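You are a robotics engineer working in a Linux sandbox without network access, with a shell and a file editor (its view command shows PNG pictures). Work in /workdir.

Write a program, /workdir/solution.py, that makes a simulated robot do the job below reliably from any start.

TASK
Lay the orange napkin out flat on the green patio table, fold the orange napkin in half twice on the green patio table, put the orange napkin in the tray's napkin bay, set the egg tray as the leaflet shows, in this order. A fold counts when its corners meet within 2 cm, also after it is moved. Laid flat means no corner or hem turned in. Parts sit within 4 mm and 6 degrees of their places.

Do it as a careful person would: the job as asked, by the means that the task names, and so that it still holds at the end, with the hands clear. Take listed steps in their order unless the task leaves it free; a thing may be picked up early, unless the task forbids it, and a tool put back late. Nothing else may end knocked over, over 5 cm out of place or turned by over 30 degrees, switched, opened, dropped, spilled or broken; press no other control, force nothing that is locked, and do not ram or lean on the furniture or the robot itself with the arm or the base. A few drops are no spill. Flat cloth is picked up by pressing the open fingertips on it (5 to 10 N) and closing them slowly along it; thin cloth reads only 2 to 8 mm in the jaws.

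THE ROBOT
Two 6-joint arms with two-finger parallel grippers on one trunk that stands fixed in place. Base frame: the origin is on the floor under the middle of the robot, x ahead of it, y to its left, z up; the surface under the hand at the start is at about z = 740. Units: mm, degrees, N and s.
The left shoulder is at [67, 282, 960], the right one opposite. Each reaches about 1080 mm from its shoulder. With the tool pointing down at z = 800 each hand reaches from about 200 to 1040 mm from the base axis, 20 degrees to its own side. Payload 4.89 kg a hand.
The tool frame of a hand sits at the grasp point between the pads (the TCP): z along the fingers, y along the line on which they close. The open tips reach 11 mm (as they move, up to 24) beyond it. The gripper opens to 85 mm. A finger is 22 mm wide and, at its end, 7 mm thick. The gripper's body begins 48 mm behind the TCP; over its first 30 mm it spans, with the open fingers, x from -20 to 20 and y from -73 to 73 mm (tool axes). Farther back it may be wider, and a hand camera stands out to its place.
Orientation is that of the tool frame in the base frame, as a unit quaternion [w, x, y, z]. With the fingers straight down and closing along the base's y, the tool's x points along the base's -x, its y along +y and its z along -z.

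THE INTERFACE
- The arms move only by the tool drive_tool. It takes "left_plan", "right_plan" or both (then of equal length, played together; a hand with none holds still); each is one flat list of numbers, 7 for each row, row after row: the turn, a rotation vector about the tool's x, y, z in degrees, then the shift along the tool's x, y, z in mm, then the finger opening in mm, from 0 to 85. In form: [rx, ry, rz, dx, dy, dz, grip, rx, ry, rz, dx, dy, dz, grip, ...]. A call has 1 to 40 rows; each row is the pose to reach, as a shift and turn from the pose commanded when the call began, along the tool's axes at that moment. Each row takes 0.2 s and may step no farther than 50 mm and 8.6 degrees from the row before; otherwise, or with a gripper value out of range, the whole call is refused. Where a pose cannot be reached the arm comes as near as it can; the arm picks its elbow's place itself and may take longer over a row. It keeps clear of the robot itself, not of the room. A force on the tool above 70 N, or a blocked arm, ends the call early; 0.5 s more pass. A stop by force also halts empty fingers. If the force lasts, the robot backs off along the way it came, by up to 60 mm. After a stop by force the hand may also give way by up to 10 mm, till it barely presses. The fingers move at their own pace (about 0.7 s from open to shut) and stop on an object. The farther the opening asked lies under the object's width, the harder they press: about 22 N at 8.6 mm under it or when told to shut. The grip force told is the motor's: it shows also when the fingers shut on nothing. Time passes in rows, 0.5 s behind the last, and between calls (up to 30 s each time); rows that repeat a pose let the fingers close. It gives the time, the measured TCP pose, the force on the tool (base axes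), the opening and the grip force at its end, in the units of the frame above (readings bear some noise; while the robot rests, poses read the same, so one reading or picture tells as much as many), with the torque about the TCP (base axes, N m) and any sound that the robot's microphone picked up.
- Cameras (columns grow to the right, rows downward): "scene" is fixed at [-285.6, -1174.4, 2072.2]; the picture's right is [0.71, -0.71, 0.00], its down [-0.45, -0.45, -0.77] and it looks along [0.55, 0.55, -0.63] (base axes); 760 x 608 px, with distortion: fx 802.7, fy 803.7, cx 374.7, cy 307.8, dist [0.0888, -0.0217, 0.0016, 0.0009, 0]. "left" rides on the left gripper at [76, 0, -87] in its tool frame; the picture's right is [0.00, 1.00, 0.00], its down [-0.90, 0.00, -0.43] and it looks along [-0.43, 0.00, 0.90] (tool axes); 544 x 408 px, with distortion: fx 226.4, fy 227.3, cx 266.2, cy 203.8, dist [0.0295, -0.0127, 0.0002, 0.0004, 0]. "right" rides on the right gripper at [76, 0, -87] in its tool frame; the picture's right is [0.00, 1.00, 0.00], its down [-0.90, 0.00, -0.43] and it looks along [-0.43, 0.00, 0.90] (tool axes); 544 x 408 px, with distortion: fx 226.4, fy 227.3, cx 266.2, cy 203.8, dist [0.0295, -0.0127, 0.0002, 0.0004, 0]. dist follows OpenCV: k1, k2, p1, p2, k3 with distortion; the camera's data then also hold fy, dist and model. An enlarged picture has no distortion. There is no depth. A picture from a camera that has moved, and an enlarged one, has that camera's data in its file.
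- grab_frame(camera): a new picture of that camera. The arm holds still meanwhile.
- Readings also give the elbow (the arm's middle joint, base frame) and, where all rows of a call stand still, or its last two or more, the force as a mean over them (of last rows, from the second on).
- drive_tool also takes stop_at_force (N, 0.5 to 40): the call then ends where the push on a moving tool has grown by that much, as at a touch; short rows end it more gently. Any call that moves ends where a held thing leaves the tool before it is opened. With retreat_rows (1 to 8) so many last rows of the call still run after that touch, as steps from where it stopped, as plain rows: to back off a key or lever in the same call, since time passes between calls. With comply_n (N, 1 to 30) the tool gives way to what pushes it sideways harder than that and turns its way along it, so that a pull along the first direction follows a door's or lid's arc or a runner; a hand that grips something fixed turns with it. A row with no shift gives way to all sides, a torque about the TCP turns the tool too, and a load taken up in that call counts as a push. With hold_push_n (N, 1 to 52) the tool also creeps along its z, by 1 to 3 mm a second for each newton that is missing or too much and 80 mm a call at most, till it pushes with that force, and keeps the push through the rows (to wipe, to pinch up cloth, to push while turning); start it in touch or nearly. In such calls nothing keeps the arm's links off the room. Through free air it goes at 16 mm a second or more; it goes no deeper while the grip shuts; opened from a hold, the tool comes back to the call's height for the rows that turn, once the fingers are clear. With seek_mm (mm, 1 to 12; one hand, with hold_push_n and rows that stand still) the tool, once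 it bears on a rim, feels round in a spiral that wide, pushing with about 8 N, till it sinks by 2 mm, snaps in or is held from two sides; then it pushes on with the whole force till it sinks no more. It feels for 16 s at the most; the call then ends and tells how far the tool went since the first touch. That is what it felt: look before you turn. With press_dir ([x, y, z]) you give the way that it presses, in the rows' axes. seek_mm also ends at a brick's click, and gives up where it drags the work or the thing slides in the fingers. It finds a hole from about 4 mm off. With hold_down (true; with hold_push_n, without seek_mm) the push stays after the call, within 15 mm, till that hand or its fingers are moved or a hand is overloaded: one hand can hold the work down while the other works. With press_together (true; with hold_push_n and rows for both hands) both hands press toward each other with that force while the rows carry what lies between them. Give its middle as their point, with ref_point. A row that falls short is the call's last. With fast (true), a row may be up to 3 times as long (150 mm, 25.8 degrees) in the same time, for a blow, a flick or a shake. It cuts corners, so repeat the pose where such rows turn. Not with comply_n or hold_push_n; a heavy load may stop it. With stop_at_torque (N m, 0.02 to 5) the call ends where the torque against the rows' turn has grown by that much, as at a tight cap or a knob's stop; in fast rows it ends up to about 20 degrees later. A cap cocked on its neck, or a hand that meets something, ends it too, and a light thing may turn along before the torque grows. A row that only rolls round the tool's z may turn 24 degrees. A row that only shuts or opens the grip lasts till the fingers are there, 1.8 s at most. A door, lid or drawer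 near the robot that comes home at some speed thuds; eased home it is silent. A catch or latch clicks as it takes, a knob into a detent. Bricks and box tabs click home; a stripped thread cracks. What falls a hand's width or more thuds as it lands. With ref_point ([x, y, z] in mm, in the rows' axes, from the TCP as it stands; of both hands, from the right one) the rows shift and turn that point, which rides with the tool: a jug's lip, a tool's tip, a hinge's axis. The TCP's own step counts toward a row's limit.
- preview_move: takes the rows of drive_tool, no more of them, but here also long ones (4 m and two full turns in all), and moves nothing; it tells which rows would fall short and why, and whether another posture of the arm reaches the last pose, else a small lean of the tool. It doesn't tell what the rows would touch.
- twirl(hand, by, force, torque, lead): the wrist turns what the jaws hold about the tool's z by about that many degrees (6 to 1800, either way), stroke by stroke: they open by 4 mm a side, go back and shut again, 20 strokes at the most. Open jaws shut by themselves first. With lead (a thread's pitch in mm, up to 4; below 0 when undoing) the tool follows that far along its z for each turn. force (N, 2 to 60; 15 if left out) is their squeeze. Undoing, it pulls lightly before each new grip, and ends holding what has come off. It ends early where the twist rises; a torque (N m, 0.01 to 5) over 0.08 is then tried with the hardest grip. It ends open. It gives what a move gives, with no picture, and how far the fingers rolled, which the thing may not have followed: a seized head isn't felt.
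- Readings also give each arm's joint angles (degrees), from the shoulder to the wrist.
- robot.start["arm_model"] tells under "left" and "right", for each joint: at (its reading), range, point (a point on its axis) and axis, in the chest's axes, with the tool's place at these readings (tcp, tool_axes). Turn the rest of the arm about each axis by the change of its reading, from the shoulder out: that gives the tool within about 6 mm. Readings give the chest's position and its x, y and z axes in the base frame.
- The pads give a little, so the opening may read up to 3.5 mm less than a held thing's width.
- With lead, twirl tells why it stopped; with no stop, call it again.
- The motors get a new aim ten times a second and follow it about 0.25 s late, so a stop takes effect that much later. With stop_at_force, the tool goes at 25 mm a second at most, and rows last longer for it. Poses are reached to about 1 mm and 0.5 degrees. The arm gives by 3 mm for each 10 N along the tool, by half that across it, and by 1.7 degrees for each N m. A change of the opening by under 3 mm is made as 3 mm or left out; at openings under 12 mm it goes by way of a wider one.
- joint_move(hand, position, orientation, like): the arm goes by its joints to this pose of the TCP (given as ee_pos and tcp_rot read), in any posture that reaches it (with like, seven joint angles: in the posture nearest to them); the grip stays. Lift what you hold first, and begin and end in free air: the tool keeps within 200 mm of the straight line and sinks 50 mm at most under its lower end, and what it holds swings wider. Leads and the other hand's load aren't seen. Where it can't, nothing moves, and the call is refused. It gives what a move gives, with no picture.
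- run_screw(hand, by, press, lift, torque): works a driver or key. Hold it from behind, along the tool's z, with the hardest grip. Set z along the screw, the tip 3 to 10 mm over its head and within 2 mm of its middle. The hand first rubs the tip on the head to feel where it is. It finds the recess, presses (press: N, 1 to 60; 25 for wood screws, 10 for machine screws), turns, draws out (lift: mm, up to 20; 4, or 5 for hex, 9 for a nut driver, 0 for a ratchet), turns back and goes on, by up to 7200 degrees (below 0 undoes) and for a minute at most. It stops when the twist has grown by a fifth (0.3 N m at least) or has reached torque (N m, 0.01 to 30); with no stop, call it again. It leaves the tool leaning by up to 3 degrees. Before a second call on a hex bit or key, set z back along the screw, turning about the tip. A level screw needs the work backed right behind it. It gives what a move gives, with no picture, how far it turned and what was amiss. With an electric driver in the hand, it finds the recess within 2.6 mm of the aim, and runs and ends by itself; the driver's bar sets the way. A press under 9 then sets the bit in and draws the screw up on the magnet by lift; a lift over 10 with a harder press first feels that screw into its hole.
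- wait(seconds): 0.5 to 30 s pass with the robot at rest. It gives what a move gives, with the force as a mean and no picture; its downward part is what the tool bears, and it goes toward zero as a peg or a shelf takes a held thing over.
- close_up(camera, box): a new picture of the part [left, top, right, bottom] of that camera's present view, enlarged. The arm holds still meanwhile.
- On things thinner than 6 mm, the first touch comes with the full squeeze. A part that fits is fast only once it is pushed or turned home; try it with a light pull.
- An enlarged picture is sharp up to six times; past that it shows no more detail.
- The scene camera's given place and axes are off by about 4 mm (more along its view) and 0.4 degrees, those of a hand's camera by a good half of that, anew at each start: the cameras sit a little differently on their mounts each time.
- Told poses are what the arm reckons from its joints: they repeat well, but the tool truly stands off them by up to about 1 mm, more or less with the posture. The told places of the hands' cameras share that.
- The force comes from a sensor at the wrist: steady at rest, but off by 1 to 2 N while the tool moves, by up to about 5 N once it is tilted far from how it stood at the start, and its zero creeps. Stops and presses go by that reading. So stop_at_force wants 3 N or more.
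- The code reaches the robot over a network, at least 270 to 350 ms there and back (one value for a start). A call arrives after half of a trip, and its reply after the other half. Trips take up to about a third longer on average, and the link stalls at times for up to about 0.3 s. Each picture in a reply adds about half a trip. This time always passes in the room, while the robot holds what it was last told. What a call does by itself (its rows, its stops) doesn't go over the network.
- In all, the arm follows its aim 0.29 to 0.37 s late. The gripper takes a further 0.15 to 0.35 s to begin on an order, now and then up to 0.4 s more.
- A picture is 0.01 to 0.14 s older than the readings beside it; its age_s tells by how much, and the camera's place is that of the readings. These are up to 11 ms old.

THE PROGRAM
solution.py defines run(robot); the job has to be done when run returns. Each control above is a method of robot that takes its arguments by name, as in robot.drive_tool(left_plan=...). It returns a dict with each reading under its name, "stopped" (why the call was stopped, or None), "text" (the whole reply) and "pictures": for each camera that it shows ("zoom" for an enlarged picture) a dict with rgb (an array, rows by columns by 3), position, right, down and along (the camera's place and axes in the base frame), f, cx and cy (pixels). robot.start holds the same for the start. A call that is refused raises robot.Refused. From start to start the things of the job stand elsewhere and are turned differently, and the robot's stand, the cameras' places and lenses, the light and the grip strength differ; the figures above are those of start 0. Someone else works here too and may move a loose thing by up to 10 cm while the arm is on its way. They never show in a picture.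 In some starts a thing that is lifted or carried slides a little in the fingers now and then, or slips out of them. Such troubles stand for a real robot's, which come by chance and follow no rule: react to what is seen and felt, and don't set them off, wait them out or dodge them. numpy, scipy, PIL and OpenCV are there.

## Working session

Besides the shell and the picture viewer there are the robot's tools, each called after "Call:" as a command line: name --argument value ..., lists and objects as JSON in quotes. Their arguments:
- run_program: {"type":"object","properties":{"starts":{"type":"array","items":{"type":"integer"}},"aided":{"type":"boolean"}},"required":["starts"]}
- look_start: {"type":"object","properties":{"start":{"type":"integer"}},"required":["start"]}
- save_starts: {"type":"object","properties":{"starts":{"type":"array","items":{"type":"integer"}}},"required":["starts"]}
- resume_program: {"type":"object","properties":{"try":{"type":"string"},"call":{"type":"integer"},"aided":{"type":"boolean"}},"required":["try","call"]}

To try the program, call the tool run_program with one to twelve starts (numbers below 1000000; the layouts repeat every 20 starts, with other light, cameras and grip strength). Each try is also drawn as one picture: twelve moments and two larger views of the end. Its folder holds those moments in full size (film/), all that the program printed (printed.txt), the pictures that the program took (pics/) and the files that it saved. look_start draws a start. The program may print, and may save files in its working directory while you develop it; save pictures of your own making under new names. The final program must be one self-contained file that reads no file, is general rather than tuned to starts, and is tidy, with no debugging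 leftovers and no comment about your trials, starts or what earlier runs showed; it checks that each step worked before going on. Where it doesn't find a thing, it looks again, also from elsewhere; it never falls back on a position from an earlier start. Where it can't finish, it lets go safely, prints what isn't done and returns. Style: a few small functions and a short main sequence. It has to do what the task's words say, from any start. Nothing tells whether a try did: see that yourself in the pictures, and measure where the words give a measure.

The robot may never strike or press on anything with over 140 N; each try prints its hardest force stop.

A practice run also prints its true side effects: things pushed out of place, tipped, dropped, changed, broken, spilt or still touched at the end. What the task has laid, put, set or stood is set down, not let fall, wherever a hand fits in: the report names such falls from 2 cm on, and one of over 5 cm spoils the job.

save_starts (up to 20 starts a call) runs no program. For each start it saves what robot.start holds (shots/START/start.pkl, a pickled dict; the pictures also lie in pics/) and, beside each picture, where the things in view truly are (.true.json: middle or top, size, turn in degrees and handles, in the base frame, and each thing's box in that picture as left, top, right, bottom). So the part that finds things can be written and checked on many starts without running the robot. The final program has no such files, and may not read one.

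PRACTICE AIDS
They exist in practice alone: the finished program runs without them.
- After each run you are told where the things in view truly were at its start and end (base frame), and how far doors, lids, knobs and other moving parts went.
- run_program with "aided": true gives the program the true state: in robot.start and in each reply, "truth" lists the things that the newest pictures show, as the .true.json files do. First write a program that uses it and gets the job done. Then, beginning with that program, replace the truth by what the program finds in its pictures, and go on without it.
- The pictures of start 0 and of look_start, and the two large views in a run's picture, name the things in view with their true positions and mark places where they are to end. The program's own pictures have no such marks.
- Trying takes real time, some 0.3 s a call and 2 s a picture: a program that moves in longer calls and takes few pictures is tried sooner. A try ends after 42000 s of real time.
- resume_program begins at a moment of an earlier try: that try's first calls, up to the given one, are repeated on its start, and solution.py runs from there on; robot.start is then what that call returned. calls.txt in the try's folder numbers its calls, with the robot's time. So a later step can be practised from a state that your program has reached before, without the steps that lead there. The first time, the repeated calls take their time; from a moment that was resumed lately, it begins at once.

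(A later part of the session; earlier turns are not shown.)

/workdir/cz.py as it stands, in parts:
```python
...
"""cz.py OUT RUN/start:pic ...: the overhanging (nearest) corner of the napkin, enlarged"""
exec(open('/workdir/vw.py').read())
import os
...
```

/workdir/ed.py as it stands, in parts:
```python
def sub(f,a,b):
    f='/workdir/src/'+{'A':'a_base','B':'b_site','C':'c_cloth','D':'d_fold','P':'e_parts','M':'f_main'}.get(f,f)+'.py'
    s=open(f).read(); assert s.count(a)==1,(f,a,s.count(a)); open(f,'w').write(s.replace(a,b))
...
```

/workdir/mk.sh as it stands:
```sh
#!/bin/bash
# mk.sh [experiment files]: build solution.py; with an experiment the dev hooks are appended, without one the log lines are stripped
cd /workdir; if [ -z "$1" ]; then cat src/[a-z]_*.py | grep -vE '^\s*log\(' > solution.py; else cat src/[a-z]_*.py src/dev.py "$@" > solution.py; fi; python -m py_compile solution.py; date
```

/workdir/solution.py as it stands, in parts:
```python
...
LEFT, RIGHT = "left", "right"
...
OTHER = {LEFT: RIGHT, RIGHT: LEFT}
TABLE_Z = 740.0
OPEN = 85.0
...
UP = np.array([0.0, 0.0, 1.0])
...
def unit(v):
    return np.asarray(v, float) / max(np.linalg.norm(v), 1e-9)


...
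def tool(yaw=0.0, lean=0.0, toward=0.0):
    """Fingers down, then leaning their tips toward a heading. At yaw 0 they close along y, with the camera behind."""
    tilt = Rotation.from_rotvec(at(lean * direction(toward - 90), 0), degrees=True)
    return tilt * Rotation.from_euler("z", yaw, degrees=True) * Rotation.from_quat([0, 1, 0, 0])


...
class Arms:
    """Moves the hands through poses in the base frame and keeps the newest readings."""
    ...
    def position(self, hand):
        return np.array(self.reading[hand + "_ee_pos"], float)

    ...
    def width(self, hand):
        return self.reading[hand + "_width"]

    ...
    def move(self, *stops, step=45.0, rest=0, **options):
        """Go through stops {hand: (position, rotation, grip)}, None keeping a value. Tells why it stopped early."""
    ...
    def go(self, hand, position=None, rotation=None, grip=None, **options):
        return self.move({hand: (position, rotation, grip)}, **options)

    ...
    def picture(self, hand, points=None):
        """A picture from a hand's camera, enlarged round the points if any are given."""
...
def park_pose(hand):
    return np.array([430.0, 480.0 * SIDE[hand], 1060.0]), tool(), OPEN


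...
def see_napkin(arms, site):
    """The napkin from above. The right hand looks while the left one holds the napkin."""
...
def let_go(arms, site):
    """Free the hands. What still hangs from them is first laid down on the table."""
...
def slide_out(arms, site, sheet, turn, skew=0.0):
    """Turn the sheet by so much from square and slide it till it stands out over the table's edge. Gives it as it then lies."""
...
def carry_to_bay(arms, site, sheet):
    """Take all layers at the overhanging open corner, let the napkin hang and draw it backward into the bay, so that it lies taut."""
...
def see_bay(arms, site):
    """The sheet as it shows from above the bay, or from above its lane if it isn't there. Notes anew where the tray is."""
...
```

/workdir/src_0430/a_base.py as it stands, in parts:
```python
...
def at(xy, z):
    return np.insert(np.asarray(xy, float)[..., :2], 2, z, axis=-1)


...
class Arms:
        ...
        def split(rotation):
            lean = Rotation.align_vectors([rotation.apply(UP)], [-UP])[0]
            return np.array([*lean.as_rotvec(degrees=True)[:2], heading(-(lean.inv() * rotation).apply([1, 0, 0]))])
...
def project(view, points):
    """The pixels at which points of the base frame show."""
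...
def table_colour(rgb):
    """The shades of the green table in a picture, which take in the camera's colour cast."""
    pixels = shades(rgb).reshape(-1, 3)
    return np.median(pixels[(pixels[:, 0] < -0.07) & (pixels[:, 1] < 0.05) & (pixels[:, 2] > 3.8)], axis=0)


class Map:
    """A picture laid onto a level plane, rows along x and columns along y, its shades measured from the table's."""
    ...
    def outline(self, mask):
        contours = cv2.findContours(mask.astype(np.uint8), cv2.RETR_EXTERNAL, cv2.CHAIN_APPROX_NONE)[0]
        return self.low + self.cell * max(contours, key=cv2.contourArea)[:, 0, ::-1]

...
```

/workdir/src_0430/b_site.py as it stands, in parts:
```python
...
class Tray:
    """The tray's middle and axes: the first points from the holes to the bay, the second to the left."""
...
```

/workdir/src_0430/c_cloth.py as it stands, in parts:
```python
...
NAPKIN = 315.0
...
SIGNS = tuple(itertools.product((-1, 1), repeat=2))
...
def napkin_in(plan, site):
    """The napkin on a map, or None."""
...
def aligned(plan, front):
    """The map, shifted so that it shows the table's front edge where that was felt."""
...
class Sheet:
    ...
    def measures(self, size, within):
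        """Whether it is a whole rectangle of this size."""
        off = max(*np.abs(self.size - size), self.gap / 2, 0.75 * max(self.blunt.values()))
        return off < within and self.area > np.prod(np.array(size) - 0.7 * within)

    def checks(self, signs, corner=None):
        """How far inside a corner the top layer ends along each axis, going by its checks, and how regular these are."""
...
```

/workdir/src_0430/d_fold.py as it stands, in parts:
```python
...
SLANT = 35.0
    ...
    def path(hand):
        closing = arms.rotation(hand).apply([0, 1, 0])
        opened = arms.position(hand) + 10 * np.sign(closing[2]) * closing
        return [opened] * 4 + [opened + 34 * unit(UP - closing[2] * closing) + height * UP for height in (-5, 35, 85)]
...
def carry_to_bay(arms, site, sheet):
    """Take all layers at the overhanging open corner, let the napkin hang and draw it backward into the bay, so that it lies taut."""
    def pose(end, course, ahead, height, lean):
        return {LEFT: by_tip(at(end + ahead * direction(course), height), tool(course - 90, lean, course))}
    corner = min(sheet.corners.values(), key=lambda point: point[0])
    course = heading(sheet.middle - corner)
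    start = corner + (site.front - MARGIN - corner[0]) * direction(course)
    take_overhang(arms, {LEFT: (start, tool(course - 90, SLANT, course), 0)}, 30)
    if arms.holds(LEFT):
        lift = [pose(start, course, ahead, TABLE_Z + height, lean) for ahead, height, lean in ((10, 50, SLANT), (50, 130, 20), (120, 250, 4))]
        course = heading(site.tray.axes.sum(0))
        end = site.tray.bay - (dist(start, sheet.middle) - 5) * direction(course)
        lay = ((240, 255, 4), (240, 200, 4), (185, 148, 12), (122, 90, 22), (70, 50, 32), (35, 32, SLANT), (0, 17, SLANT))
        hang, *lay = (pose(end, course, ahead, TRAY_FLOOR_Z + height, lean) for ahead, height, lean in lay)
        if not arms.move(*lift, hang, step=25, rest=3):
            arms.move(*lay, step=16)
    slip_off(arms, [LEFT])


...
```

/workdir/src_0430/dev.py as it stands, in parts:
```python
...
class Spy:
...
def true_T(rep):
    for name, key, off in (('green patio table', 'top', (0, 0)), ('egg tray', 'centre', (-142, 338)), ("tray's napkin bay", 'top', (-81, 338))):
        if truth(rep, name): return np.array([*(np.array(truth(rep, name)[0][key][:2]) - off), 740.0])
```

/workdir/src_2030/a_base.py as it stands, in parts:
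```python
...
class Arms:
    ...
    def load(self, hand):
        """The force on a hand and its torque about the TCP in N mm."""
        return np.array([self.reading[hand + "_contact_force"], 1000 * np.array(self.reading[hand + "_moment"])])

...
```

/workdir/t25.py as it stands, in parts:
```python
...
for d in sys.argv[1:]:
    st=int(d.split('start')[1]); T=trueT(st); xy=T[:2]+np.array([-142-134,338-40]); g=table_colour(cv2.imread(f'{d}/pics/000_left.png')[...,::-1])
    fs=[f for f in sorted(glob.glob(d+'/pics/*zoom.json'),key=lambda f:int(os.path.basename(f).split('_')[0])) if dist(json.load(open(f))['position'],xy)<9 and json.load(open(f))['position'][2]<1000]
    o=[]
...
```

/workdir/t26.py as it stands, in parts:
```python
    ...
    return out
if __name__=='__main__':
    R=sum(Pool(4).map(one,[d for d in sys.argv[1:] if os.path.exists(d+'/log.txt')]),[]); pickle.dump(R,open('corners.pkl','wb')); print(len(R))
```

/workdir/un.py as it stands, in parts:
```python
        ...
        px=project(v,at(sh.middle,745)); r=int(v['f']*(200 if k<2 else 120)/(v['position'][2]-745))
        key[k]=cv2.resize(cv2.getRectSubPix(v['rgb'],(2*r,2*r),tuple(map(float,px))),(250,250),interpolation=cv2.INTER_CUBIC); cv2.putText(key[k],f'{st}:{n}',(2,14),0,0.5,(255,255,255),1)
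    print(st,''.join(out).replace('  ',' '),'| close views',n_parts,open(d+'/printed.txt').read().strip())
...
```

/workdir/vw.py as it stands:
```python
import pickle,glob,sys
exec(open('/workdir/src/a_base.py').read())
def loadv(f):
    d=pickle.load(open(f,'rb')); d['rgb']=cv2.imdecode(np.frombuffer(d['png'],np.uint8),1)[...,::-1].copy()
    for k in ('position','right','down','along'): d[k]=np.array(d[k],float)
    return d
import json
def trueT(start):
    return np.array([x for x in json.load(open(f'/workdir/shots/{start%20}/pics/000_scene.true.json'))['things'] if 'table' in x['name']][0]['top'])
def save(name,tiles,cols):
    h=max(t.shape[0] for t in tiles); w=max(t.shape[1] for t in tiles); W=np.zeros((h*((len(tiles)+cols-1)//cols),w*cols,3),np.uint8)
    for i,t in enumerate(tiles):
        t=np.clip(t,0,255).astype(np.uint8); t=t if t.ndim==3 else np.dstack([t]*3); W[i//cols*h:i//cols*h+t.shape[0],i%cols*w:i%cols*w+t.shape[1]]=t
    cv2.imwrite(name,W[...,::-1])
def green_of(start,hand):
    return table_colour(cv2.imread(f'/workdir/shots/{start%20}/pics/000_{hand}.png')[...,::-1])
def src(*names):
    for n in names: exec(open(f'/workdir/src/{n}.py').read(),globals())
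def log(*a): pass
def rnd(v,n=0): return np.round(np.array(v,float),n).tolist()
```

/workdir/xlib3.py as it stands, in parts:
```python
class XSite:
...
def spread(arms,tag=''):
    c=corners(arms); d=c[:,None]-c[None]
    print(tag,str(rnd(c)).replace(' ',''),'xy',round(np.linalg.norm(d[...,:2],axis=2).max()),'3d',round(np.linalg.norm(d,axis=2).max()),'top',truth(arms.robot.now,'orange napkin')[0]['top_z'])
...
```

View /workdir/v/a.png

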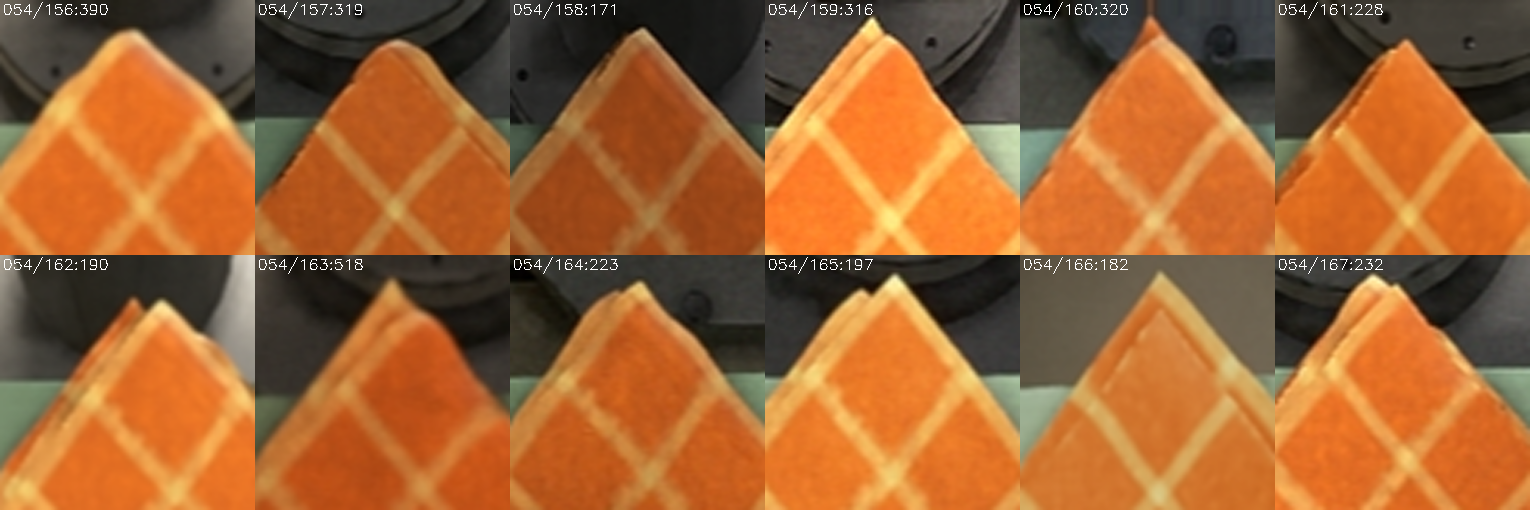

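```bash
cd /workdir && cat > x16.py <<'E'
def site_for(s):
    T = None
    for rep in (s.start, s.last_truth):
        T = true_T(rep) if T is None else T
    site = XSite(T[:2]); site.front = T[0] - 360; return site
def edge_shot(arms, site, y, hand=RIGHT):
    """the overhang from the right side, low"""
    point = np.array([site.front - 12, y, TABLE_Z - 3]); m = arms.mount[hand]
    rotation = tool(90, 50, 90)
    arms.move({hand: (point - rotation.apply(m['position'] + 230 * unit(m['along'] - .25 * m['down'])) + 120 * UP, rotation, OPEN), OTHER[hand]: park_pose(OTHER[hand])})
    arms.go(hand, arms.position(hand) - 120 * UP)
    v = arms.picture(hand, np.array([point + [dx, 0, dz] for dx in (-45, 45) for dz in (-35, 25)]))
    arms.go(hand, arms.position(hand) + 150 * UP); return v
_to = take_overhang
def take_overhang(arms, grips, o):
    r = _to(arms, grips, o); spread(arms, ' gripped %s' % [(arms.width(h), r[h], grips[h][2]) for h in grips]); return r
_so = slip_off
def slip_off(arms, hands):
    spread(arms, ' laid'); _so(arms, hands); spread(arms, ' off')
def run(robot):
    robot = Spy(robot); arms = Arms(robot); site = site_for(robot)
    sheet = see_napkin(arms, site); spread(arms, "quarter")
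    sheet = slide_out(arms, site, sheet, -135); spread(arms, "slid")
    carry_to_bay(arms, site, sheet); let_go(arms, site); sheet = see_bay(arms, site); spread(arms, 'bay')
E
./mk.sh xlib3.py x16.py
```

```text
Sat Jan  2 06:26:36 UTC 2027
```

Call:
resume_program --try "054_start161" --call 182 --aided true

```text
start 161: the program ran to its end; ended at 569 s after 22 calls; force stops 0; side effects: none; picture: runs/055_start161/film.png
truly, at the start (base frame, mm): orange napkin middle [694.0, -81.0, 756.0], its own corners [[658.0, -47.0, 741.0], [610.0, -135.0, 742.0], [801.0, -84.0, 741.0], [722.0, 0.0, 741.0]], 28% lying open; green patio table top [730.0, -80.0, 740.0], turned -90.0 degrees; tray's napkin bay top [649.0, 258.0, 746.0], turned -90.0 degrees; egg cup middle [533.0, -228.0, 762.0], turned 173.0 degrees; boiled egg middle [456.0, -435.0, 768.0], turned -179.0 degrees; egg cup middle [737.0, -547.0, 762.0], turned -38.0 degrees; boiled egg middle [784.0, -363.0, 768.0], turned -27.0 degrees; salt pot middle [664.0, -261.0, 767.0], turned -60.0 degrees; pepper pot middle [445.0, -353.0, 767.0], turned 97.0 degrees; honey pot middle [779.0, -162.0, 762.0], turned -106.0 degrees; honey pot lid middle [588.0, -435.0, 756.0], turned 102.0 degrees; leaflet middle [944.0, -339.0, 873.0], turned -94.0 degrees; egg tray middle [588.0, 258.0, 753.0], turned -90.0 degrees
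truly, at the end (base frame, mm): orange napkin middle [645.0, 254.0, 749.0], its own corners [[574.0, 176.0, 747.0], [583.0, 193.0, 746.0], [571.0, 182.0, 755.0], [575.0, 177.0, 751.0]], 26% lying open; green patio table top [730.0, -80.0, 740.0], turned -90.0 degrees; tray's napkin bay top [649.0, 258.0, 746.0], turned -90.0 degrees; egg cup middle [438.0, -555.0, 762.0], turned 172.0 degrees; boiled egg middle [456.0, -435.0, 768.0], turned -179.0 degrees; egg cup middle [737.0, -547.0, 762.0], turned -38.0 degrees; boiled egg middle [647.0, -514.0, 768.0], turned -12.0 degrees; salt pot middle [580.0, -570.0, 767.0], turned -15.0 degrees; pepper pot middle [509.0, -500.0, 767.0], turned 142.0 degrees; honey pot middle [789.0, -388.0, 762.0], turned -47.0 degrees; honey pot lid middle [588.0, -435.0, 756.0], turned 102.0 degrees; egg tray middle [588.0, 258.0, 753.0], turned -90.0 degrees
quarter [[665,-134,741],[657,-133,741],[660,-134,747],[662,-130,744]] xy 8 3d 8 top 755.0
slid [[341,-62,731],[350,-56,728],[343,-56,743],[344,-62,739]] xy 11 3d 17 top 757.0
 gripped [(2.8, 0, 0)] [[354,-61,770],[365,-57,753],[354,-54,772],[355,-61,770]] xy 12 3d 22 top 772.0
 laid [[586,190,787],[592,200,769],[581,195,789],[587,191,786]] xy 12 3d 23 top 789.0
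 off [[574,176,747],[583,193,746],[571,182,755],[575,177,751]] xy 19 3d 19 top 762.0
bay [[574,176,747],[583,193,746],[571,182,755],[575,177,751]] xy 19 3d 19 top 762.0
```

```bash
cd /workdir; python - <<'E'
exec(open('ed.py').read())
sub('src/d_fold.py','tool(course - 90, SLANT, course), 0)}, 30)','tool(course - 90, SLANT, course), 1)}, 30)')
E
./mk.sh xlib3.py x16.py; grep -n "take_overhang\|slip_off" runs/055_start161/log.txt | cut -c1-260
```

```text
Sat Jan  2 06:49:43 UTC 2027
14:#12 take_overhang t=532.9 r=59 L[379.4, -55.9, 743.6] F[2.7, 0.9, -0.7] w85.3 g0.0 R[429.7, -480.2, 1059.9] F[-0.3, 0.0, 0.4] w85.3 g0.2  [[341, -62, 731], [350, -56, 728], [343, -56, 743], [344, -62, 739]]
15:#13 take_overhang t=535.3 r=65 L[392.8, -56.5, 775.1] F[2.4, 1.4, -2.3] w85.3 g0.1  [[351, -61, 763], [356, -56, 755], [354, -56, 773], [354, -63, 768]]
16:#14 take_overhang t=541.5 r=91 L[356.3, -58.0, 767.5] F[3.3, 0.6, 1.8] w2.8 g42.7  [[354, -61, 770], [365, -57, 753], [354, -54, 772], [355, -61, 770]]
19:#17 slip_off t=557.6 r=179 L[592.2, 199.8, 789.5] F[2.3, -0.2, -0.7] w32.1 g0.1  [[584, 188, 783], [591, 198, 767], [581, 196, 788], [585, 190, 784]]
20:#18 slip_off t=560.2 r=187 L[577.6, 185.9, 901.9] F[2.7, 0.4, -1.6] w32.1 g0.1  [[574, 176, 747], [583, 193, 746], [571, 182, 755], [575, 177, 751]]Traceback (most recent call last):
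  File "<stdin>", line 2, in <module>
  File "<string>", line 3, in sub
FileNotFoundError: [Errno 2] No such file or directory: '/workdir/src/src/d_fold.py.py'
```

Call:
resume_program --try "054_start161" --call 182 --aided true

```text
start 161: the program ran to its end; ended at 569 s after 22 calls; force stops 0; side effects: none; picture: runs/056_start161/film.png
truly, at the start (base frame, mm): orange napkin middle [694.0, -81.0, 756.0], its own corners [[658.0, -47.0, 741.0], [610.0, -135.0, 742.0], [801.0, -84.0, 741.0], [722.0, 0.0, 741.0]], 28% lying open; green patio table top [730.0, -80.0, 740.0], turned -90.0 degrees; tray's napkin bay top [649.0, 258.0, 746.0], turned -90.0 degrees; egg cup middle [533.0, -228.0, 762.0], turned 173.0 degrees; boiled egg middle [456.0, -435.0, 768.0], turned -179.0 degrees; egg cup middle [737.0, -547.0, 762.0], turned -38.0 degrees; boiled egg middle [784.0, -363.0, 768.0], turned -27.0 degrees; salt pot middle [664.0, -261.0, 767.0], turned -60.0 degrees; pepper pot middle [445.0, -353.0, 767.0], turned 97.0 degrees; honey pot middle [779.0, -162.0, 762.0], turned -106.0 degrees; honey pot lid middle [588.0, -435.0, 756.0], turned 102.0 degrees; leaflet middle [944.0, -339.0, 873.0], turned -94.0 degrees; egg tray middle [588.0, 258.0, 753.0], turned -90.0 degrees
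truly, at the end (base frame, mm): orange napkin middle [645.0, 253.0, 749.0], its own corners [[572.0, 176.0, 747.0], [582.0, 194.0, 746.0], [571.0, 182.0, 755.0], [574.0, 178.0, 751.0]], 26% lying open; green patio table top [730.0, -80.0, 740.0], turned -90.0 degrees; tray's napkin bay top [649.0, 258.0, 746.0], turned -90.0 degrees; egg cup middle [438.0, -555.0, 762.0], turned 172.0 degrees; boiled egg middle [456.0, -435.0, 768.0], turned -179.0 degrees; egg cup middle [737.0, -547.0, 762.0], turned -38.0 degrees; boiled egg middle [647.0, -514.0, 768.0], turned -12.0 degrees; salt pot middle [580.0, -570.0, 767.0], turned -15.0 degrees; pepper pot middle [509.0, -500.0, 767.0], turned 142.0 degrees; honey pot middle [789.0, -388.0, 762.0], turned -47.0 degrees; honey pot lid middle [588.0, -435.0, 756.0], turned 102.0 degrees; egg tray middle [588.0, 258.0, 753.0], turned -90.0 degrees
quarter [[665,-134,741],[657,-133,741],[660,-134,747],[662,-130,744]] xy 8 3d 8 top 755.0
slid [[341,-59,732],[350,-53,728],[343,-54,743],[344,-59,739]] xy 11 3d 17 top 755.0
 gripped [(2.8, 0, 0)] [[354,-59,770],[366,-55,753],[355,-53,772],[356,-59,769]] xy 13 3d 22 top 772.0
 laid [[584,191,787],[591,200,769],[581,195,788],[585,192,786]] xy 11 3d 22 top 788.0
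 off [[572,176,747],[582,194,746],[571,182,755],[574,178,751]] xy 21 3d 21 top 761.0
bay [[572,176,747],[582,194,746],[571,182,755],[574,178,751]] xy 21 3d 21 top 761.0
```

```bash
cd /workdir && cat ed.py && python - <<'E'
exec(open('ed.py').read())
sub('d_fold','tool(course - 90, SLANT, course), 0)}, 30)','tool(course - 90, SLANT, course), 1)}, 30)')
E
./mk.sh xlib3.py x16.py; grep -c "course), 1)}, 30)" solution.py
```

```text
def sub(f,a,b):
    f='/workdir/src/'+{'A':'a_base','B':'b_site','C':'c_cloth','D':'d_fold','P':'e_parts','M':'f_main'}.get(f,f)+'.py'
    s=open(f).read(); assert s.count(a)==1,(f,a,s.count(a)); open(f,'w').write(s.replace(a,b))
def subdef(f,name,new):
    import re
    f='/workdir/src/'+{'A':'a_base','B':'b_site','C':'c_cloth','D':'d_fold','P':'e_parts','M':'f_main'}.get(f,f)+'.py'
    s=open(f).read(); m=re.search(r'^(def|class) '+name+r'\b.*?(?=\n\n\n|\n?\Z)',s,re.S|re.M); assert m,name
    open(f,'w').write(s[:m.start()]+new.strip('\n')+s[m.end():] if new.strip() else s[:m.start()]+s[m.end():].lstrip('\n'))
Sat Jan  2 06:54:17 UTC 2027
1
```

Call:
resume_program --try "054_start161" --call 182 --aided true

```text
start 161: the program ran to its end; ended at 569 s after 22 calls; force stops 0; side effects: none; picture: runs/057_start161/film.png
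truly, at the start (base frame, mm): orange napkin middle [694.0, -81.0, 756.0], its own corners [[658.0, -47.0, 741.0], [610.0, -135.0, 742.0], [801.0, -84.0, 741.0], [722.0, 0.0, 741.0]], 28% lying open; green patio table top [730.0, -80.0, 740.0], turned -90.0 degrees; tray's napkin bay top [649.0, 258.0, 746.0], turned -90.0 degrees; egg cup middle [533.0, -228.0, 762.0], turned 173.0 degrees; boiled egg middle [456.0, -435.0, 768.0], turned -179.0 degrees; egg cup middle [737.0, -547.0, 762.0], turned -38.0 degrees; boiled egg middle [784.0, -363.0, 768.0], turned -27.0 degrees; salt pot middle [664.0, -261.0, 767.0], turned -60.0 degrees; pepper pot middle [445.0, -353.0, 767.0], turned 97.0 degrees; honey pot middle [779.0, -162.0, 762.0], turned -106.0 degrees; honey pot lid middle [588.0, -435.0, 756.0], turned 102.0 degrees; leaflet middle [944.0, -339.0, 873.0], turned -94.0 degrees; egg tray middle [588.0, 258.0, 753.0], turned -90.0 degrees
truly, at the end (base frame, mm): orange napkin middle [650.0, 259.0, 749.0], its own corners [[575.0, 182.0, 747.0], [575.0, 188.0, 746.0], [572.0, 187.0, 753.0], [575.0, 183.0, 751.0]], 27% lying open; green patio table top [730.0, -80.0, 740.0], turned -90.0 degrees; tray's napkin bay top [649.0, 258.0, 746.0], turned -90.0 degrees; egg cup middle [438.0, -555.0, 762.0], turned 172.0 degrees; boiled egg middle [456.0, -435.0, 768.0], turned -179.0 degrees; egg cup middle [737.0, -547.0, 762.0], turned -38.0 degrees; boiled egg middle [647.0, -514.0, 768.0], turned -12.0 degrees; salt pot middle [580.0, -570.0, 767.0], turned -15.0 degrees; pepper pot middle [509.0, -500.0, 767.0], turned 142.0 degrees; honey pot middle [789.0, -388.0, 762.0], turned -47.0 degrees; honey pot lid middle [588.0, -435.0, 756.0], turned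 102.0 degrees; egg tray middle [588.0, 258.0, 753.0], turned -90.0 degrees; divider board middle [535.0, -813.0, 776.0], turned -90.0 degrees
quarter [[665,-134,741],[657,-133,741],[660,-134,747],[662,-130,744]] xy 8 3d 8 top 755.0
slid [[341,-59,732],[350,-53,728],[343,-55,743],[345,-59,740]] xy 11 3d 17 top 755.0
 gripped [(2.8, 0, 1)] [[359,-57,776],[363,-54,769],[358,-52,779],[360,-58,776]] xy 6 3d 11 top 779.0
 laid [[587,195,782],[588,200,775],[582,199,785],[588,194,782]] xy 8 3d 12 top 785.0
 off [[575,182,747],[575,188,746],[572,187,753],[575,183,751]] xy 6 3d 8 top 761.0
bay [[575,182,747],[575,188,746],[572,187,753],[575,183,751]] xy 6 3d 8 top 761.0
```

```bash
cd /workdir; cat > fz.py <<'E'
#!/usr/bin/env python
"""fz.py RUNDIRS: the last flat view of each run, rectified, with its measures -> v/a.png, v/b.png"""
exec(open('/workdir/vw.py').read()); src('b_site','c_cloth','d_fold')
import os
class S: pass
def flats(d):
    st=int(d.split('start')[1]); T=trueT(st); site=S(); site.tray=Tray(T[:2]+np.array([-142,338]),0,(0,0)); site.lane=T[1]+10; site.front=T[0]-360
    g=table_colour(cv2.imread(f'{d}/pics/000_left.png')[...,::-1])
    for f in sorted(glob.glob(d+'/pics/*zoom.json'),key=lambda f:int(os.path.basename(f).split('_')[0])):
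        v=json.load(open(f)); n=int(os.path.basename(f).split('_')[0])
        for k in ('position','right','down','along'): v[k]=np.array(v[k],float)
        if not (abs(v['position'][2]-1260)<6 and abs(v['position'][1]-site.lane+20)<70): continue
        v['rgb']=cv2.imread(f[:-4]+'png')[...,::-1].copy(); v['green']=g
        low,high=np.array([site.front-60,site.lane-260]),np.array([site.front+450,site.lane+220])
        sh=napkin_in(aligned(Map(v,low-[35,70],high+[70,110]),site.front),site)
        if sh is not None and sh.measures((305,315),28) and sh.outline[:,0].min()>site.front+5: yield st,n,v,sh
def rect(v,sh,half=172,cell=0.9):
    s=np.arange(-half,half,cell); xy=sh.middle+np.stack(np.meshgrid(s,s,indexing='ij'),-1)@sh.axes
    return cv2.remap(v['rgb'],project(v,at(xy,741)).astype(np.float32),None,cv2.INTER_CUBIC)
if __name__=='__main__':
    T=[]
    for d in sys.argv[1:]:
        st,n,v,sh=list(flats(d))[-1]
        print(st,n,'size',rnd(sh.size),'area',round(sh.area/NAPKIN**2,3),'dent',round(sh.dent,1),'at',rnd((sh.dent_at-sh.middle)@sh.axes.T),'blunt',rnd([*sh.blunt.values()],1),'short',rnd([sh.checks(s)[0] for s in SIGNS]))
        t=rect(v,sh); cv2.putText(t,f'{st}:{n}',(150,190),0,0.6,(255,255,255),2); T.append(t)
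    for name,part in (('v/a.png',T[:12]),('v/b.png',T[12:])):
        if os.path.exists(name): os.remove(name)
        if part: save(name,part,4)
E
chmod +x fz.py; ./fz.py runs/053_start* runs/054_start* | sed 's/\.0//g'
```

```text
144 292 size [313, 316] area 0.97 dent 5.8 at [151, 37] blunt [1.5, 2.4, 3.3, 1] short [[-4, 4], [-3, -2], [2, 0], [-0, -1]]
145 129 size [322, 320] area 0.995 dent 6.4 at [154, 75] blunt [2.1, 2.1, 2.2, 6.9] short [[-1, -3], [-0, 4], [1, -2], [-1, -0]]Traceback (most recent call last):
  File "/workdir/./fz.py", line 23, in <module>
    st,n,v,sh=list(flats(d))[-1]
              ~~~~~~~~~~~~~~^^^^
IndexError: list index out of range
```

View /workdir/v/a.png

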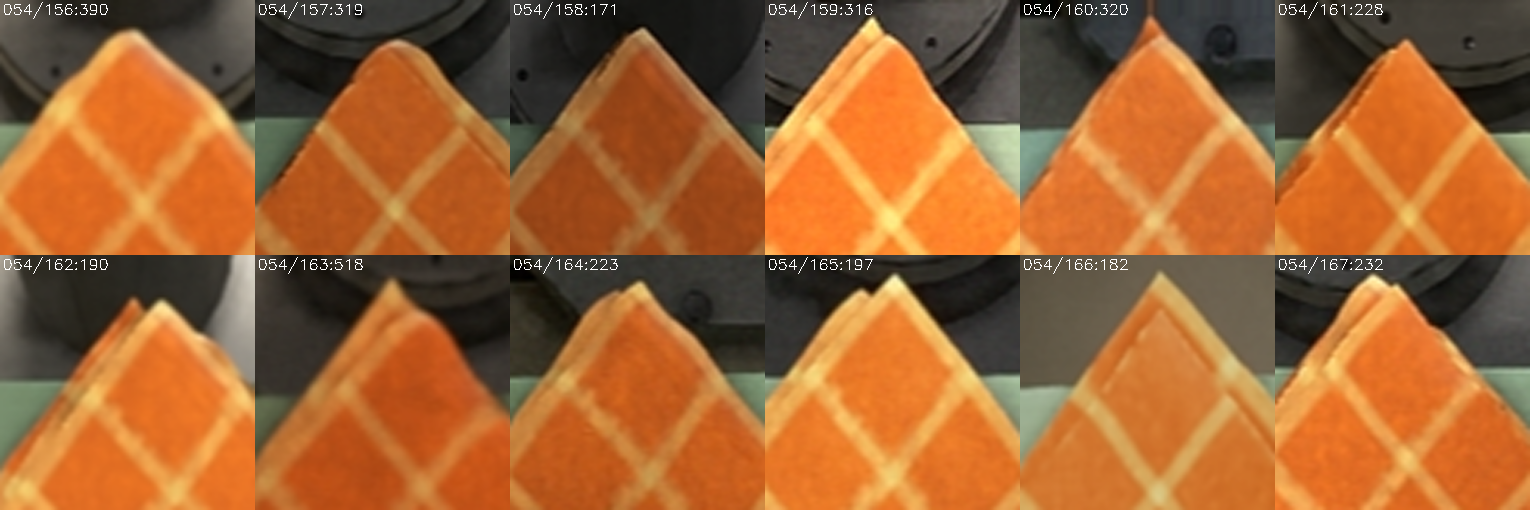

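View /workdir/v/b.png

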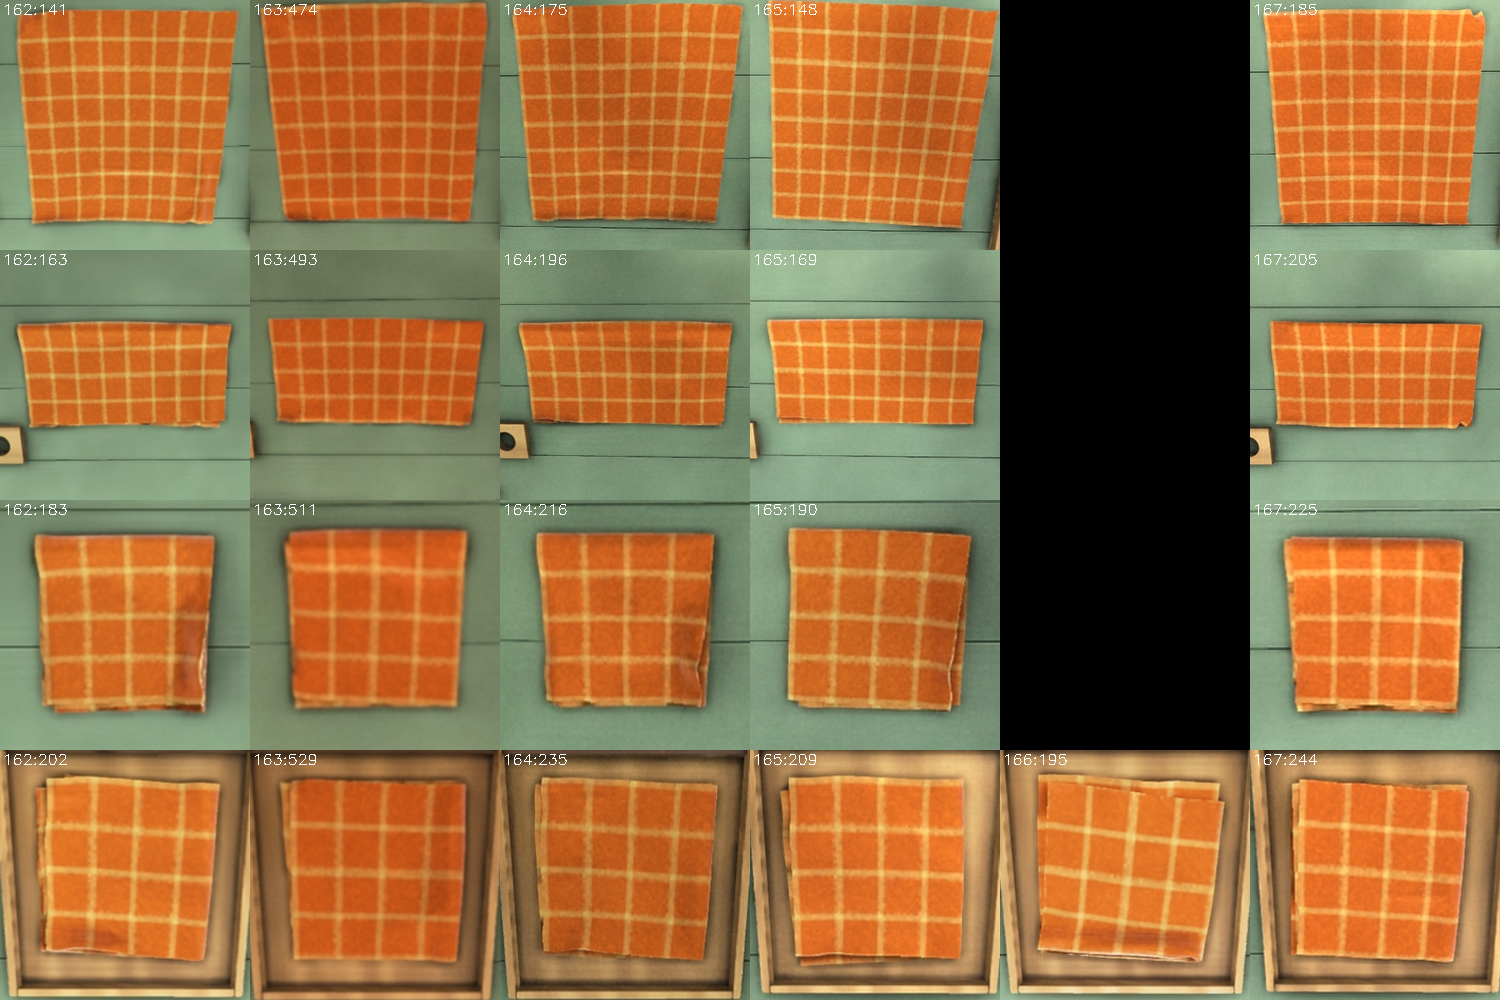

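Call:
resume_program --try "054_start162" --call 145 --aided true

```text
start 162: the program ran to its end; ended at 475 s after 22 calls; force stops 0; side effects: none; picture: runs/058_start162/film.png
truly, at the start (base frame, mm): orange napkin middle [588.0, 135.0, 758.0], its own corners [[568.0, 170.0, 741.0], [500.0, 118.0, 741.0], [657.0, 55.0, 741.0], [707.0, 146.0, 752.0]], 24% lying open; green patio table top [680.0, 120.0, 740.0], turned -90.0 degrees; tray's napkin bay top [599.0, 458.0, 746.0], turned -90.0 degrees; egg cup middle [692.0, -62.0, 762.0], turned 0.0 degrees; boiled egg middle [460.0, -30.0, 768.0], turned -3.0 degrees; egg cup middle [523.0, -249.0, 762.0], turned -174.0 degrees; boiled egg middle [536.0, -40.0, 768.0], turned -69.0 degrees; salt pot middle [367.0, -216.0, 767.0], turned -104.0 degrees; pepper pot middle [507.0, -184.0, 767.0], turned -33.0 degrees; honey pot middle [609.0, -350.0, 762.0], turned -89.0 degrees; honey pot lid middle [378.0, 26.0, 756.0], turned -165.0 degrees; leaflet middle [886.0, -191.0, 873.0], turned -94.0 degrees; egg tray middle [538.0, 458.0, 753.0], turned -90.0 degrees
truly, at the end (base frame, mm): orange napkin middle [599.0, 464.0, 749.0], its own corners [[520.0, 395.0, 753.0], [527.0, 390.0, 754.0], [528.0, 388.0, 754.0], [530.0, 404.0, 746.0]], 26% lying open; green patio table top [680.0, 120.0, 740.0], turned -90.0 degrees; tray's napkin bay top [599.0, 458.0, 746.0], turned -90.0 degrees; egg cup middle [711.0, -317.0, 762.0], turned -76.0 degrees; boiled egg middle [514.0, -344.0, 768.0], turned -33.0 degrees; egg cup middle [523.0, -249.0, 762.0], turned -174.0 degrees; boiled egg middle [445.0, -289.0, 768.0], turned -69.0 degrees; salt pot middle [367.0, -216.0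, 767.0], turned -104.0 degrees; pepper pot middle [507.0, -184.0, 767.0], turned -33.0 degrees; honey pot middle [609.0, -350.0, 762.0], turned -89.0 degrees; honey pot lid middle [389.0, -359.0, 756.0], turned -165.0 degrees; divider board middle [485.0, -613.0, 776.0], turned -90.0 degrees; egg tray middle [538.0, 458.0, 753.0], turned -90.0 degrees; grooved shelf board middle [535.0, -660.0, 776.0], turned -90.0 degrees; cane plate middle [398.0, -660.0, 757.0], turned -90.0 degrees; divider board middle [485.0, -707.0, 776.0], turned -90.0 degrees
quarter [[613,-2,747],[618,5,746],[622,4,746],[615,-8,741]] xy 14 3d 15 top 765.0
slid [[298,74,744],[299,67,741],[296,63,740],[296,77,727]] xy 14 3d 19 top 765.0
 gripped [(2.9, 0, 1)] [[309,76,776],[312,66,772],[311,64,772],[320,75,758]] xy 14 3d 21 top 776.0
 laid [[526,405,781],[535,400,776],[536,398,776],[536,410,763]] xy 12 3d 21 top 781.0
 off [[520,395,753],[527,390,754],[528,388,754],[530,404,746]] xy 16 3d 18 top 770.0
bay [[520,395,753],[527,390,754],[528,388,754],[530,404,746]] xy 16 3d 18 top 770.0
```

Call:
resume_program --try "054_start157" --call 264 --aided true

```text
start 157: the program ran to its end; ended at 789 s after 22 calls; force stops 0; side effects: none; picture: runs/059_start157/film.png
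truly, at the start (base frame, mm): orange napkin middle [636.0, 153.0, 759.0], its own corners [[610.0, 189.0, 741.0], [553.0, 126.0, 741.0], [717.0, 112.0, 741.0], [755.0, 203.0, 741.0]], 25% lying open; green patio table top [780.0, 120.0, 740.0], turned -90.0 degrees; tray's napkin bay top [699.0, 458.0, 746.0], turned -90.0 degrees; egg cup middle [626.0, -105.0, 762.0], turned -50.0 degrees; boiled egg middle [821.0, -56.0, 768.0], turned -176.0 degrees; egg cup middle [648.0, -284.0, 762.0], turned 166.0 degrees; boiled egg middle [663.0, -30.0, 768.0], turned -175.0 degrees; salt pot middle [571.0, -293.0, 767.0], turned 39.0 degrees; pepper pot middle [831.0, -165.0, 767.0], turned 12.0 degrees; honey pot middle [518.0, -84.0, 762.0], turned 71.0 degrees; honey pot lid middle [612.0, -194.0, 756.0], turned -117.0 degrees; egg tray middle [638.0, 458.0, 753.0], turned -90.0 degrees
truly, at the end (base frame, mm): orange napkin middle [701.0, 456.0, 749.0], its own corners [[622.0, 382.0, 747.0], [641.0, 396.0, 746.0], [626.0, 387.0, 752.0], [620.0, 385.0, 747.0]], 26% lying open; green patio table top [780.0, 120.0, 740.0], turned -90.0 degrees; tray's napkin bay top [699.0, 458.0, 746.0], turned -90.0 degrees; egg cup middle [530.0, -187.0, 762.0], turned -95.0 degrees; boiled egg middle [824.0, -313.0, 768.0], turned -176.0 degrees; egg cup middle [648.0, -284.0, 762.0], turned 166.0 degrees; boiled egg middle [725.0, -327.0, 768.0], turned 154.0 degrees; salt pot middle [571.0, -293.0, 767.0], turned 39.0 degrees; pepper pot middle [831.0, -165.0, 767.0], turned 12.0 degrees; honey pot middle [487.0, -266.0, 762.0], turned 46.0 degrees; honey pot lid middle [612.0, -194.0, 756.0], turned -117.0 degrees; egg tray middle [638.0, 458.0, 753.0], turned -90.0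 degrees; divider board middle [585.0, -613.0, 776.0], turned -90.0 degrees; cane plate middle [498.0, -660.0, 757.0], turned -90.0 degrees; grooved shelf board middle [635.0, -660.0, 776.0], turned -90.0 degrees; divider board middle [585.0, -707.0, 776.0], turned -90.0 degrees
quarter [[719,1,741],[719,7,740],[718,8,748],[719,0,741]] xy 8 3d 11 top 758.0
slid [[395,72,736],[406,69,727],[400,70,745],[395,73,737]] xy 12 3d 19 top 758.0
 gripped [(2.8, 0, 1)] [[410,74,773],[424,70,752],[412,73,773],[408,75,777]] xy 17 3d 30 top 777.0
 laid [[635,396,779],[648,402,757],[636,397,779],[632,396,782]] xy 17 3d 30 top 782.0
 off [[622,382,747],[641,396,746],[626,387,752],[620,385,747]] xy 24 3d 24 top 764.0
bay [[622,382,747],[641,396,746],[626,387,752],[620,385,747]] xy 24 3d 24 top 764.0
```

```bash
cd /workdir; cut -c1-250 runs/059_start157/log.txt | grep -v "^   sheet" | sed -n 4,16p; sed -n 1,75p src/d_fold.py
```

```text
#4 bring t=727.8 r=4 L[676.3, 110.5, 1161.3] F[-0.9, -1.4, -0.3] w84.8 g0.1 R[429.8, -480.5, 1060.1] F[0.0, 0.2, 0.4] w85.1 g0.0 
#5 see_napkin close_up [[719, 1, 741], [719, 7, 740], [718, 8, 748], [719, 0, 741]] 0.26 758.0
#6 slide t=732.0 r=7 L[648.4, 82.1, 789.9] F[-0.3, -1.0, 0.6] w56.0 g0.1 R[430.0, -479.7, 1060.0] F[-0.1, -0.1, 0.5] w85.1 g0.1  [[719, 1, 741], [719, 7, 740], [718, 8, 748], [719, 0, 741]]
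#7 touch_down t=734.7 r=12 L[648.5, 82.1, 762.0] F[-1.0, -0.8, 1.7] w56.0 g0.1 STOP stopped in row 9 (left hand): touch [[719, 1, 741], [719, 6, 740], [718, 7, 748], [719, 0, 741]]
#8 slide t=743.6 r=43 L[501.5, 76.0, 761.7] F[1.8, -1.0, 5.2] w56.0 g0.6  [[395, 72, 737], [406, 69, 727], [401, 70, 745], [395, 73, 737]]
#9 slide t=745.1 r=46 L[500.2, 75.3, 860.1] F[-0.4, -1.3, -0.7] w56.0 g0.1  [[395, 72, 736], [406, 69, 727], [400, 70, 745], [395, 73, 737]]
#10 bring t=748.1 r=48 L[677.0, 109.6, 1160.4] F[-1.0, -1.3, -0.6] w85.1 g0.0 R[430.1, -479.7, 1059.9] F[-0.1, 0.0, 0.3] w85.1 g0.0 
#11 see_napkin close_up [[395, 72, 736], [406, 69, 727], [400, 70, 745], [395, 73, 737]] 0.26 758.0
#12 take_overhang t=753.4 r=52 L[429.6, 73.2, 742.4] F[-0.9, 0.4, -0.3] w85.1 g0.1 R[430.3, -480.6, 1059.9] F[-0.1, -0.1, 0.5] w85.1 g0.0  [[395, 72, 736], [406, 69, 727], [400, 70, 745], [395, 73, 737]]
#13 take_overhang t=755.9 r=58 L[444.6, 73.1, 788.0] F[-0.5, 0.2, -0.7] w85.1 g0.0  [[406, 74, 771], [419, 70, 753], [413, 73, 773], [405, 75, 772]]
#14 take_overhang t=762.1 r=78 L[407.7, 70.9, 777.5] F[-0.1, -0.2, -0.2] w2.8 g43.7  [[410, 74, 773], [424, 70, 752], [412, 73, 773], [408, 75, 777]]
#15 carry_to_bay t=770.7 r=115 L[811.9, 571.0, 1025.8] F[-0.6, -1.0, -0.1] w2.8 g43.8  [[810, 573, 1021], [813, 569, 995], [811, 573, 1019], [809, 574, 1025]]
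#16 carry_to_bay t=776.8 r=138 L[634.5, 392.2, 783.7] F[-0.7, 0.9, 1.5] w2.8 g44.4  [[635, 396, 779], [648, 402, 757], [636, 397, 779], [632, 396, 782]]


# ---------------------------------------------------------------- folding the napkin

SLACKS = (0, 0, 0.5, 1, 2, 3, 5, 8)  # by how much each attempt may miss a neat fold
OVERHANG = 17.0  # a hem that is slid farther out over the table's edge droops too much
MARGIN = 1.5  # how far before that edge the fingertips close
ROLL = (0, 4)  # how far each fold's upper half creeps on as it is let go
SLANT = 35.0


def slide(arms, spots, pivot, turn, place):
    """Press on the napkin at {hand: (point, yaw)} and slide a pivot of it to a place while turning it."""
    def pose(hand, height, share=0.0):
        point, yaw = spots[hand]
        radius = dist(point, pivot) * direction(heading(point - pivot) + share * turn)
        return by_tip(at(pivot + share * (place - pivot) + radius, TABLE_Z + height), tool(yaw + share * turn), 56, 56)
    arms.move(*({h: pose(h, height) if h in spots else park_pose(h) for h in HANDS} for height in (130, 30)))
    floor = touch_down(arms, spots, pose)
    shares = np.linspace(0, 1, min(37, 2 + int(max(abs(turn) / 3.5, dist(place, pivot) / 8))))
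    arms.play({h: [pose(h, floor[h], share) for share in (0, 0, *shares, 1)] for h in spots}, hold_push_n=5)
    arms.move({h: (arms.position(h) + 100 * UP, None, None) for h in spots})


def slide_out(arms, site, sheet, turn, skew=0.0):
    """Turn the sheet by so much from square and slide it till it stands out over the table's edge. Gives it as it then lies."""
    (ahead, left), (long, wide), middle, radius = sheet.axes, sheet.size > 1.5 * HALF, sheet.middle, HALF
    if long:
        ends = np.array([sheet.side(sign)[0] for sign in (1, -1)])
        ahead = across(unit(ends[1] - ends[0])) if wide else ahead
        middle = middle + (ends.mean(0) + HALF * ahead - middle) @ ahead * ahead
        spots = {h: (middle + (106 * (SIDE[h] * left - ahead) if wide else 102 * SIDE[h] * ahead - 10 * left), 0) for h in HANDS}
    elif wide:
        spots = {h: (middle + 10 * ahead + 110 * SIDE[h] * left, 90) for h in HANDS}
    else:
        spots, radius = {LEFT: (middle, -turn / 2)}, 97
    place = np.array([site.front - OVERHANG + radius - skew / 2 * long, site.lane - np.clip(site.lane, -15, 55)])
    slide(arms, spots, middle, turn - heading(ahead), place)
    return see_napkin(arms, site)


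def take_overhang(arms, grips, overhang):
    """For {hand: (point, rotation, droop)}: bring the lower finger up under the cloth that stands over the table's edge, and close.
    A hem that droops is lifted higher, till it points outward. Gives by how far each hand drew back to get a wedged hem straight."""
    def pose(hand, stop, opening):
        point, rotation, droop = grips[hand]
        back, height = np.add(path[stop], droop * np.array(bulge[stop]))
        width, closing, along = rotation.apply(np.eye(3))
        tip = at(point - [back + 11 * abs(width[0]), 0], TABLE_Z + height) - drawn[hand] * along
        return by_tip(tip + opening / 2 * np.sign(closing[2]) * closing, rotation, opening, opening)
    path = ((-20, 120), (overhang + 20, 16), (overhang - 12, -30), (0, overhang - 40), (0, -8), (4, 2), (4, 2))
    bulge, drawn = ((0, 0), (0, 0), (0, 0), (0, 3), (3.5, 0), (0.5, 0), (-2, 12)), dict.fromkeys(grips, 0)
    arms.move(*({h: pose(h, stop, OPEN) if h in grips else park_pose(h) for h in HANDS} for stop in range(3)))
    arms.move(*({h: pose(h, stop, OPEN) for h in grips} for stop in range(3, 7)), step=10)
    openings = [OPEN, *np.linspace(OPEN, 14, 14), 14, 14, 14, 14]  # the fingers lag, so they get their orders two rows early
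    arms.play({h: [(*pose(h, -1, now)[:2], soon) for now, soon in zip(openings, openings[2:])] + [(*pose(h, -1, 14)[:2], 0)] * 5 for h in grips})
    for hand in [*grips] * 2:
        if arms.width(hand) > 5.8:
            drawn[hand] += 4
            position, rotation, _ = pose(hand, -1, 14)
            arms.play({hand: [(arms.position(hand), rotation, 15)] * 3 + [(position, rotation, 15)] * 3 + [(position, rotation, 0)] * 5})
    return drawn


def slip_off(arms, hands):
    """Open the leaning hands without lowering their lower fingers, and draw them up and off the cloth along their pads."""
    def path(hand):
        closing = arms.rotation(hand).apply([0, 1, 0])
        opened = arms.position(hand) + 10 * np.sign(closing[2]) * closing
        return [opened] * 4 + [opened + 34 * unit(UP - closing[2] * closing) + height * UP for height in (-5, 35, 85)]
    paths = {h: path(h) for h in hands}
    arms.move({h: (paths[h][0], None, 32) for h in hands}, rest=3)
    arms.move(*({h: (paths[h][k], None, None) for h in hands} for k in range(3, 7)), step=20)
```

```bash
cd /workdir; python - <<'E'
exec(open('ed.py').read())
sub('d_fold','''    path = ((-20, 120), (overhang + 20, 16), (overhang - 12, -30), (0, overhang - 40), (0, -8), (4, 2), (4, 2))
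''','''    depth = 20 + 0.6 * overhang
    path = ((-20, 120), (overhang + 20, 16), (overhang - 12, -depth), (0, 7 - depth), (0, -8), (4, 2), (4, 2))
''')
E
./mk.sh xlib3.py x16.py
```

```text
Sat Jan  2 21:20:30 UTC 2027
```

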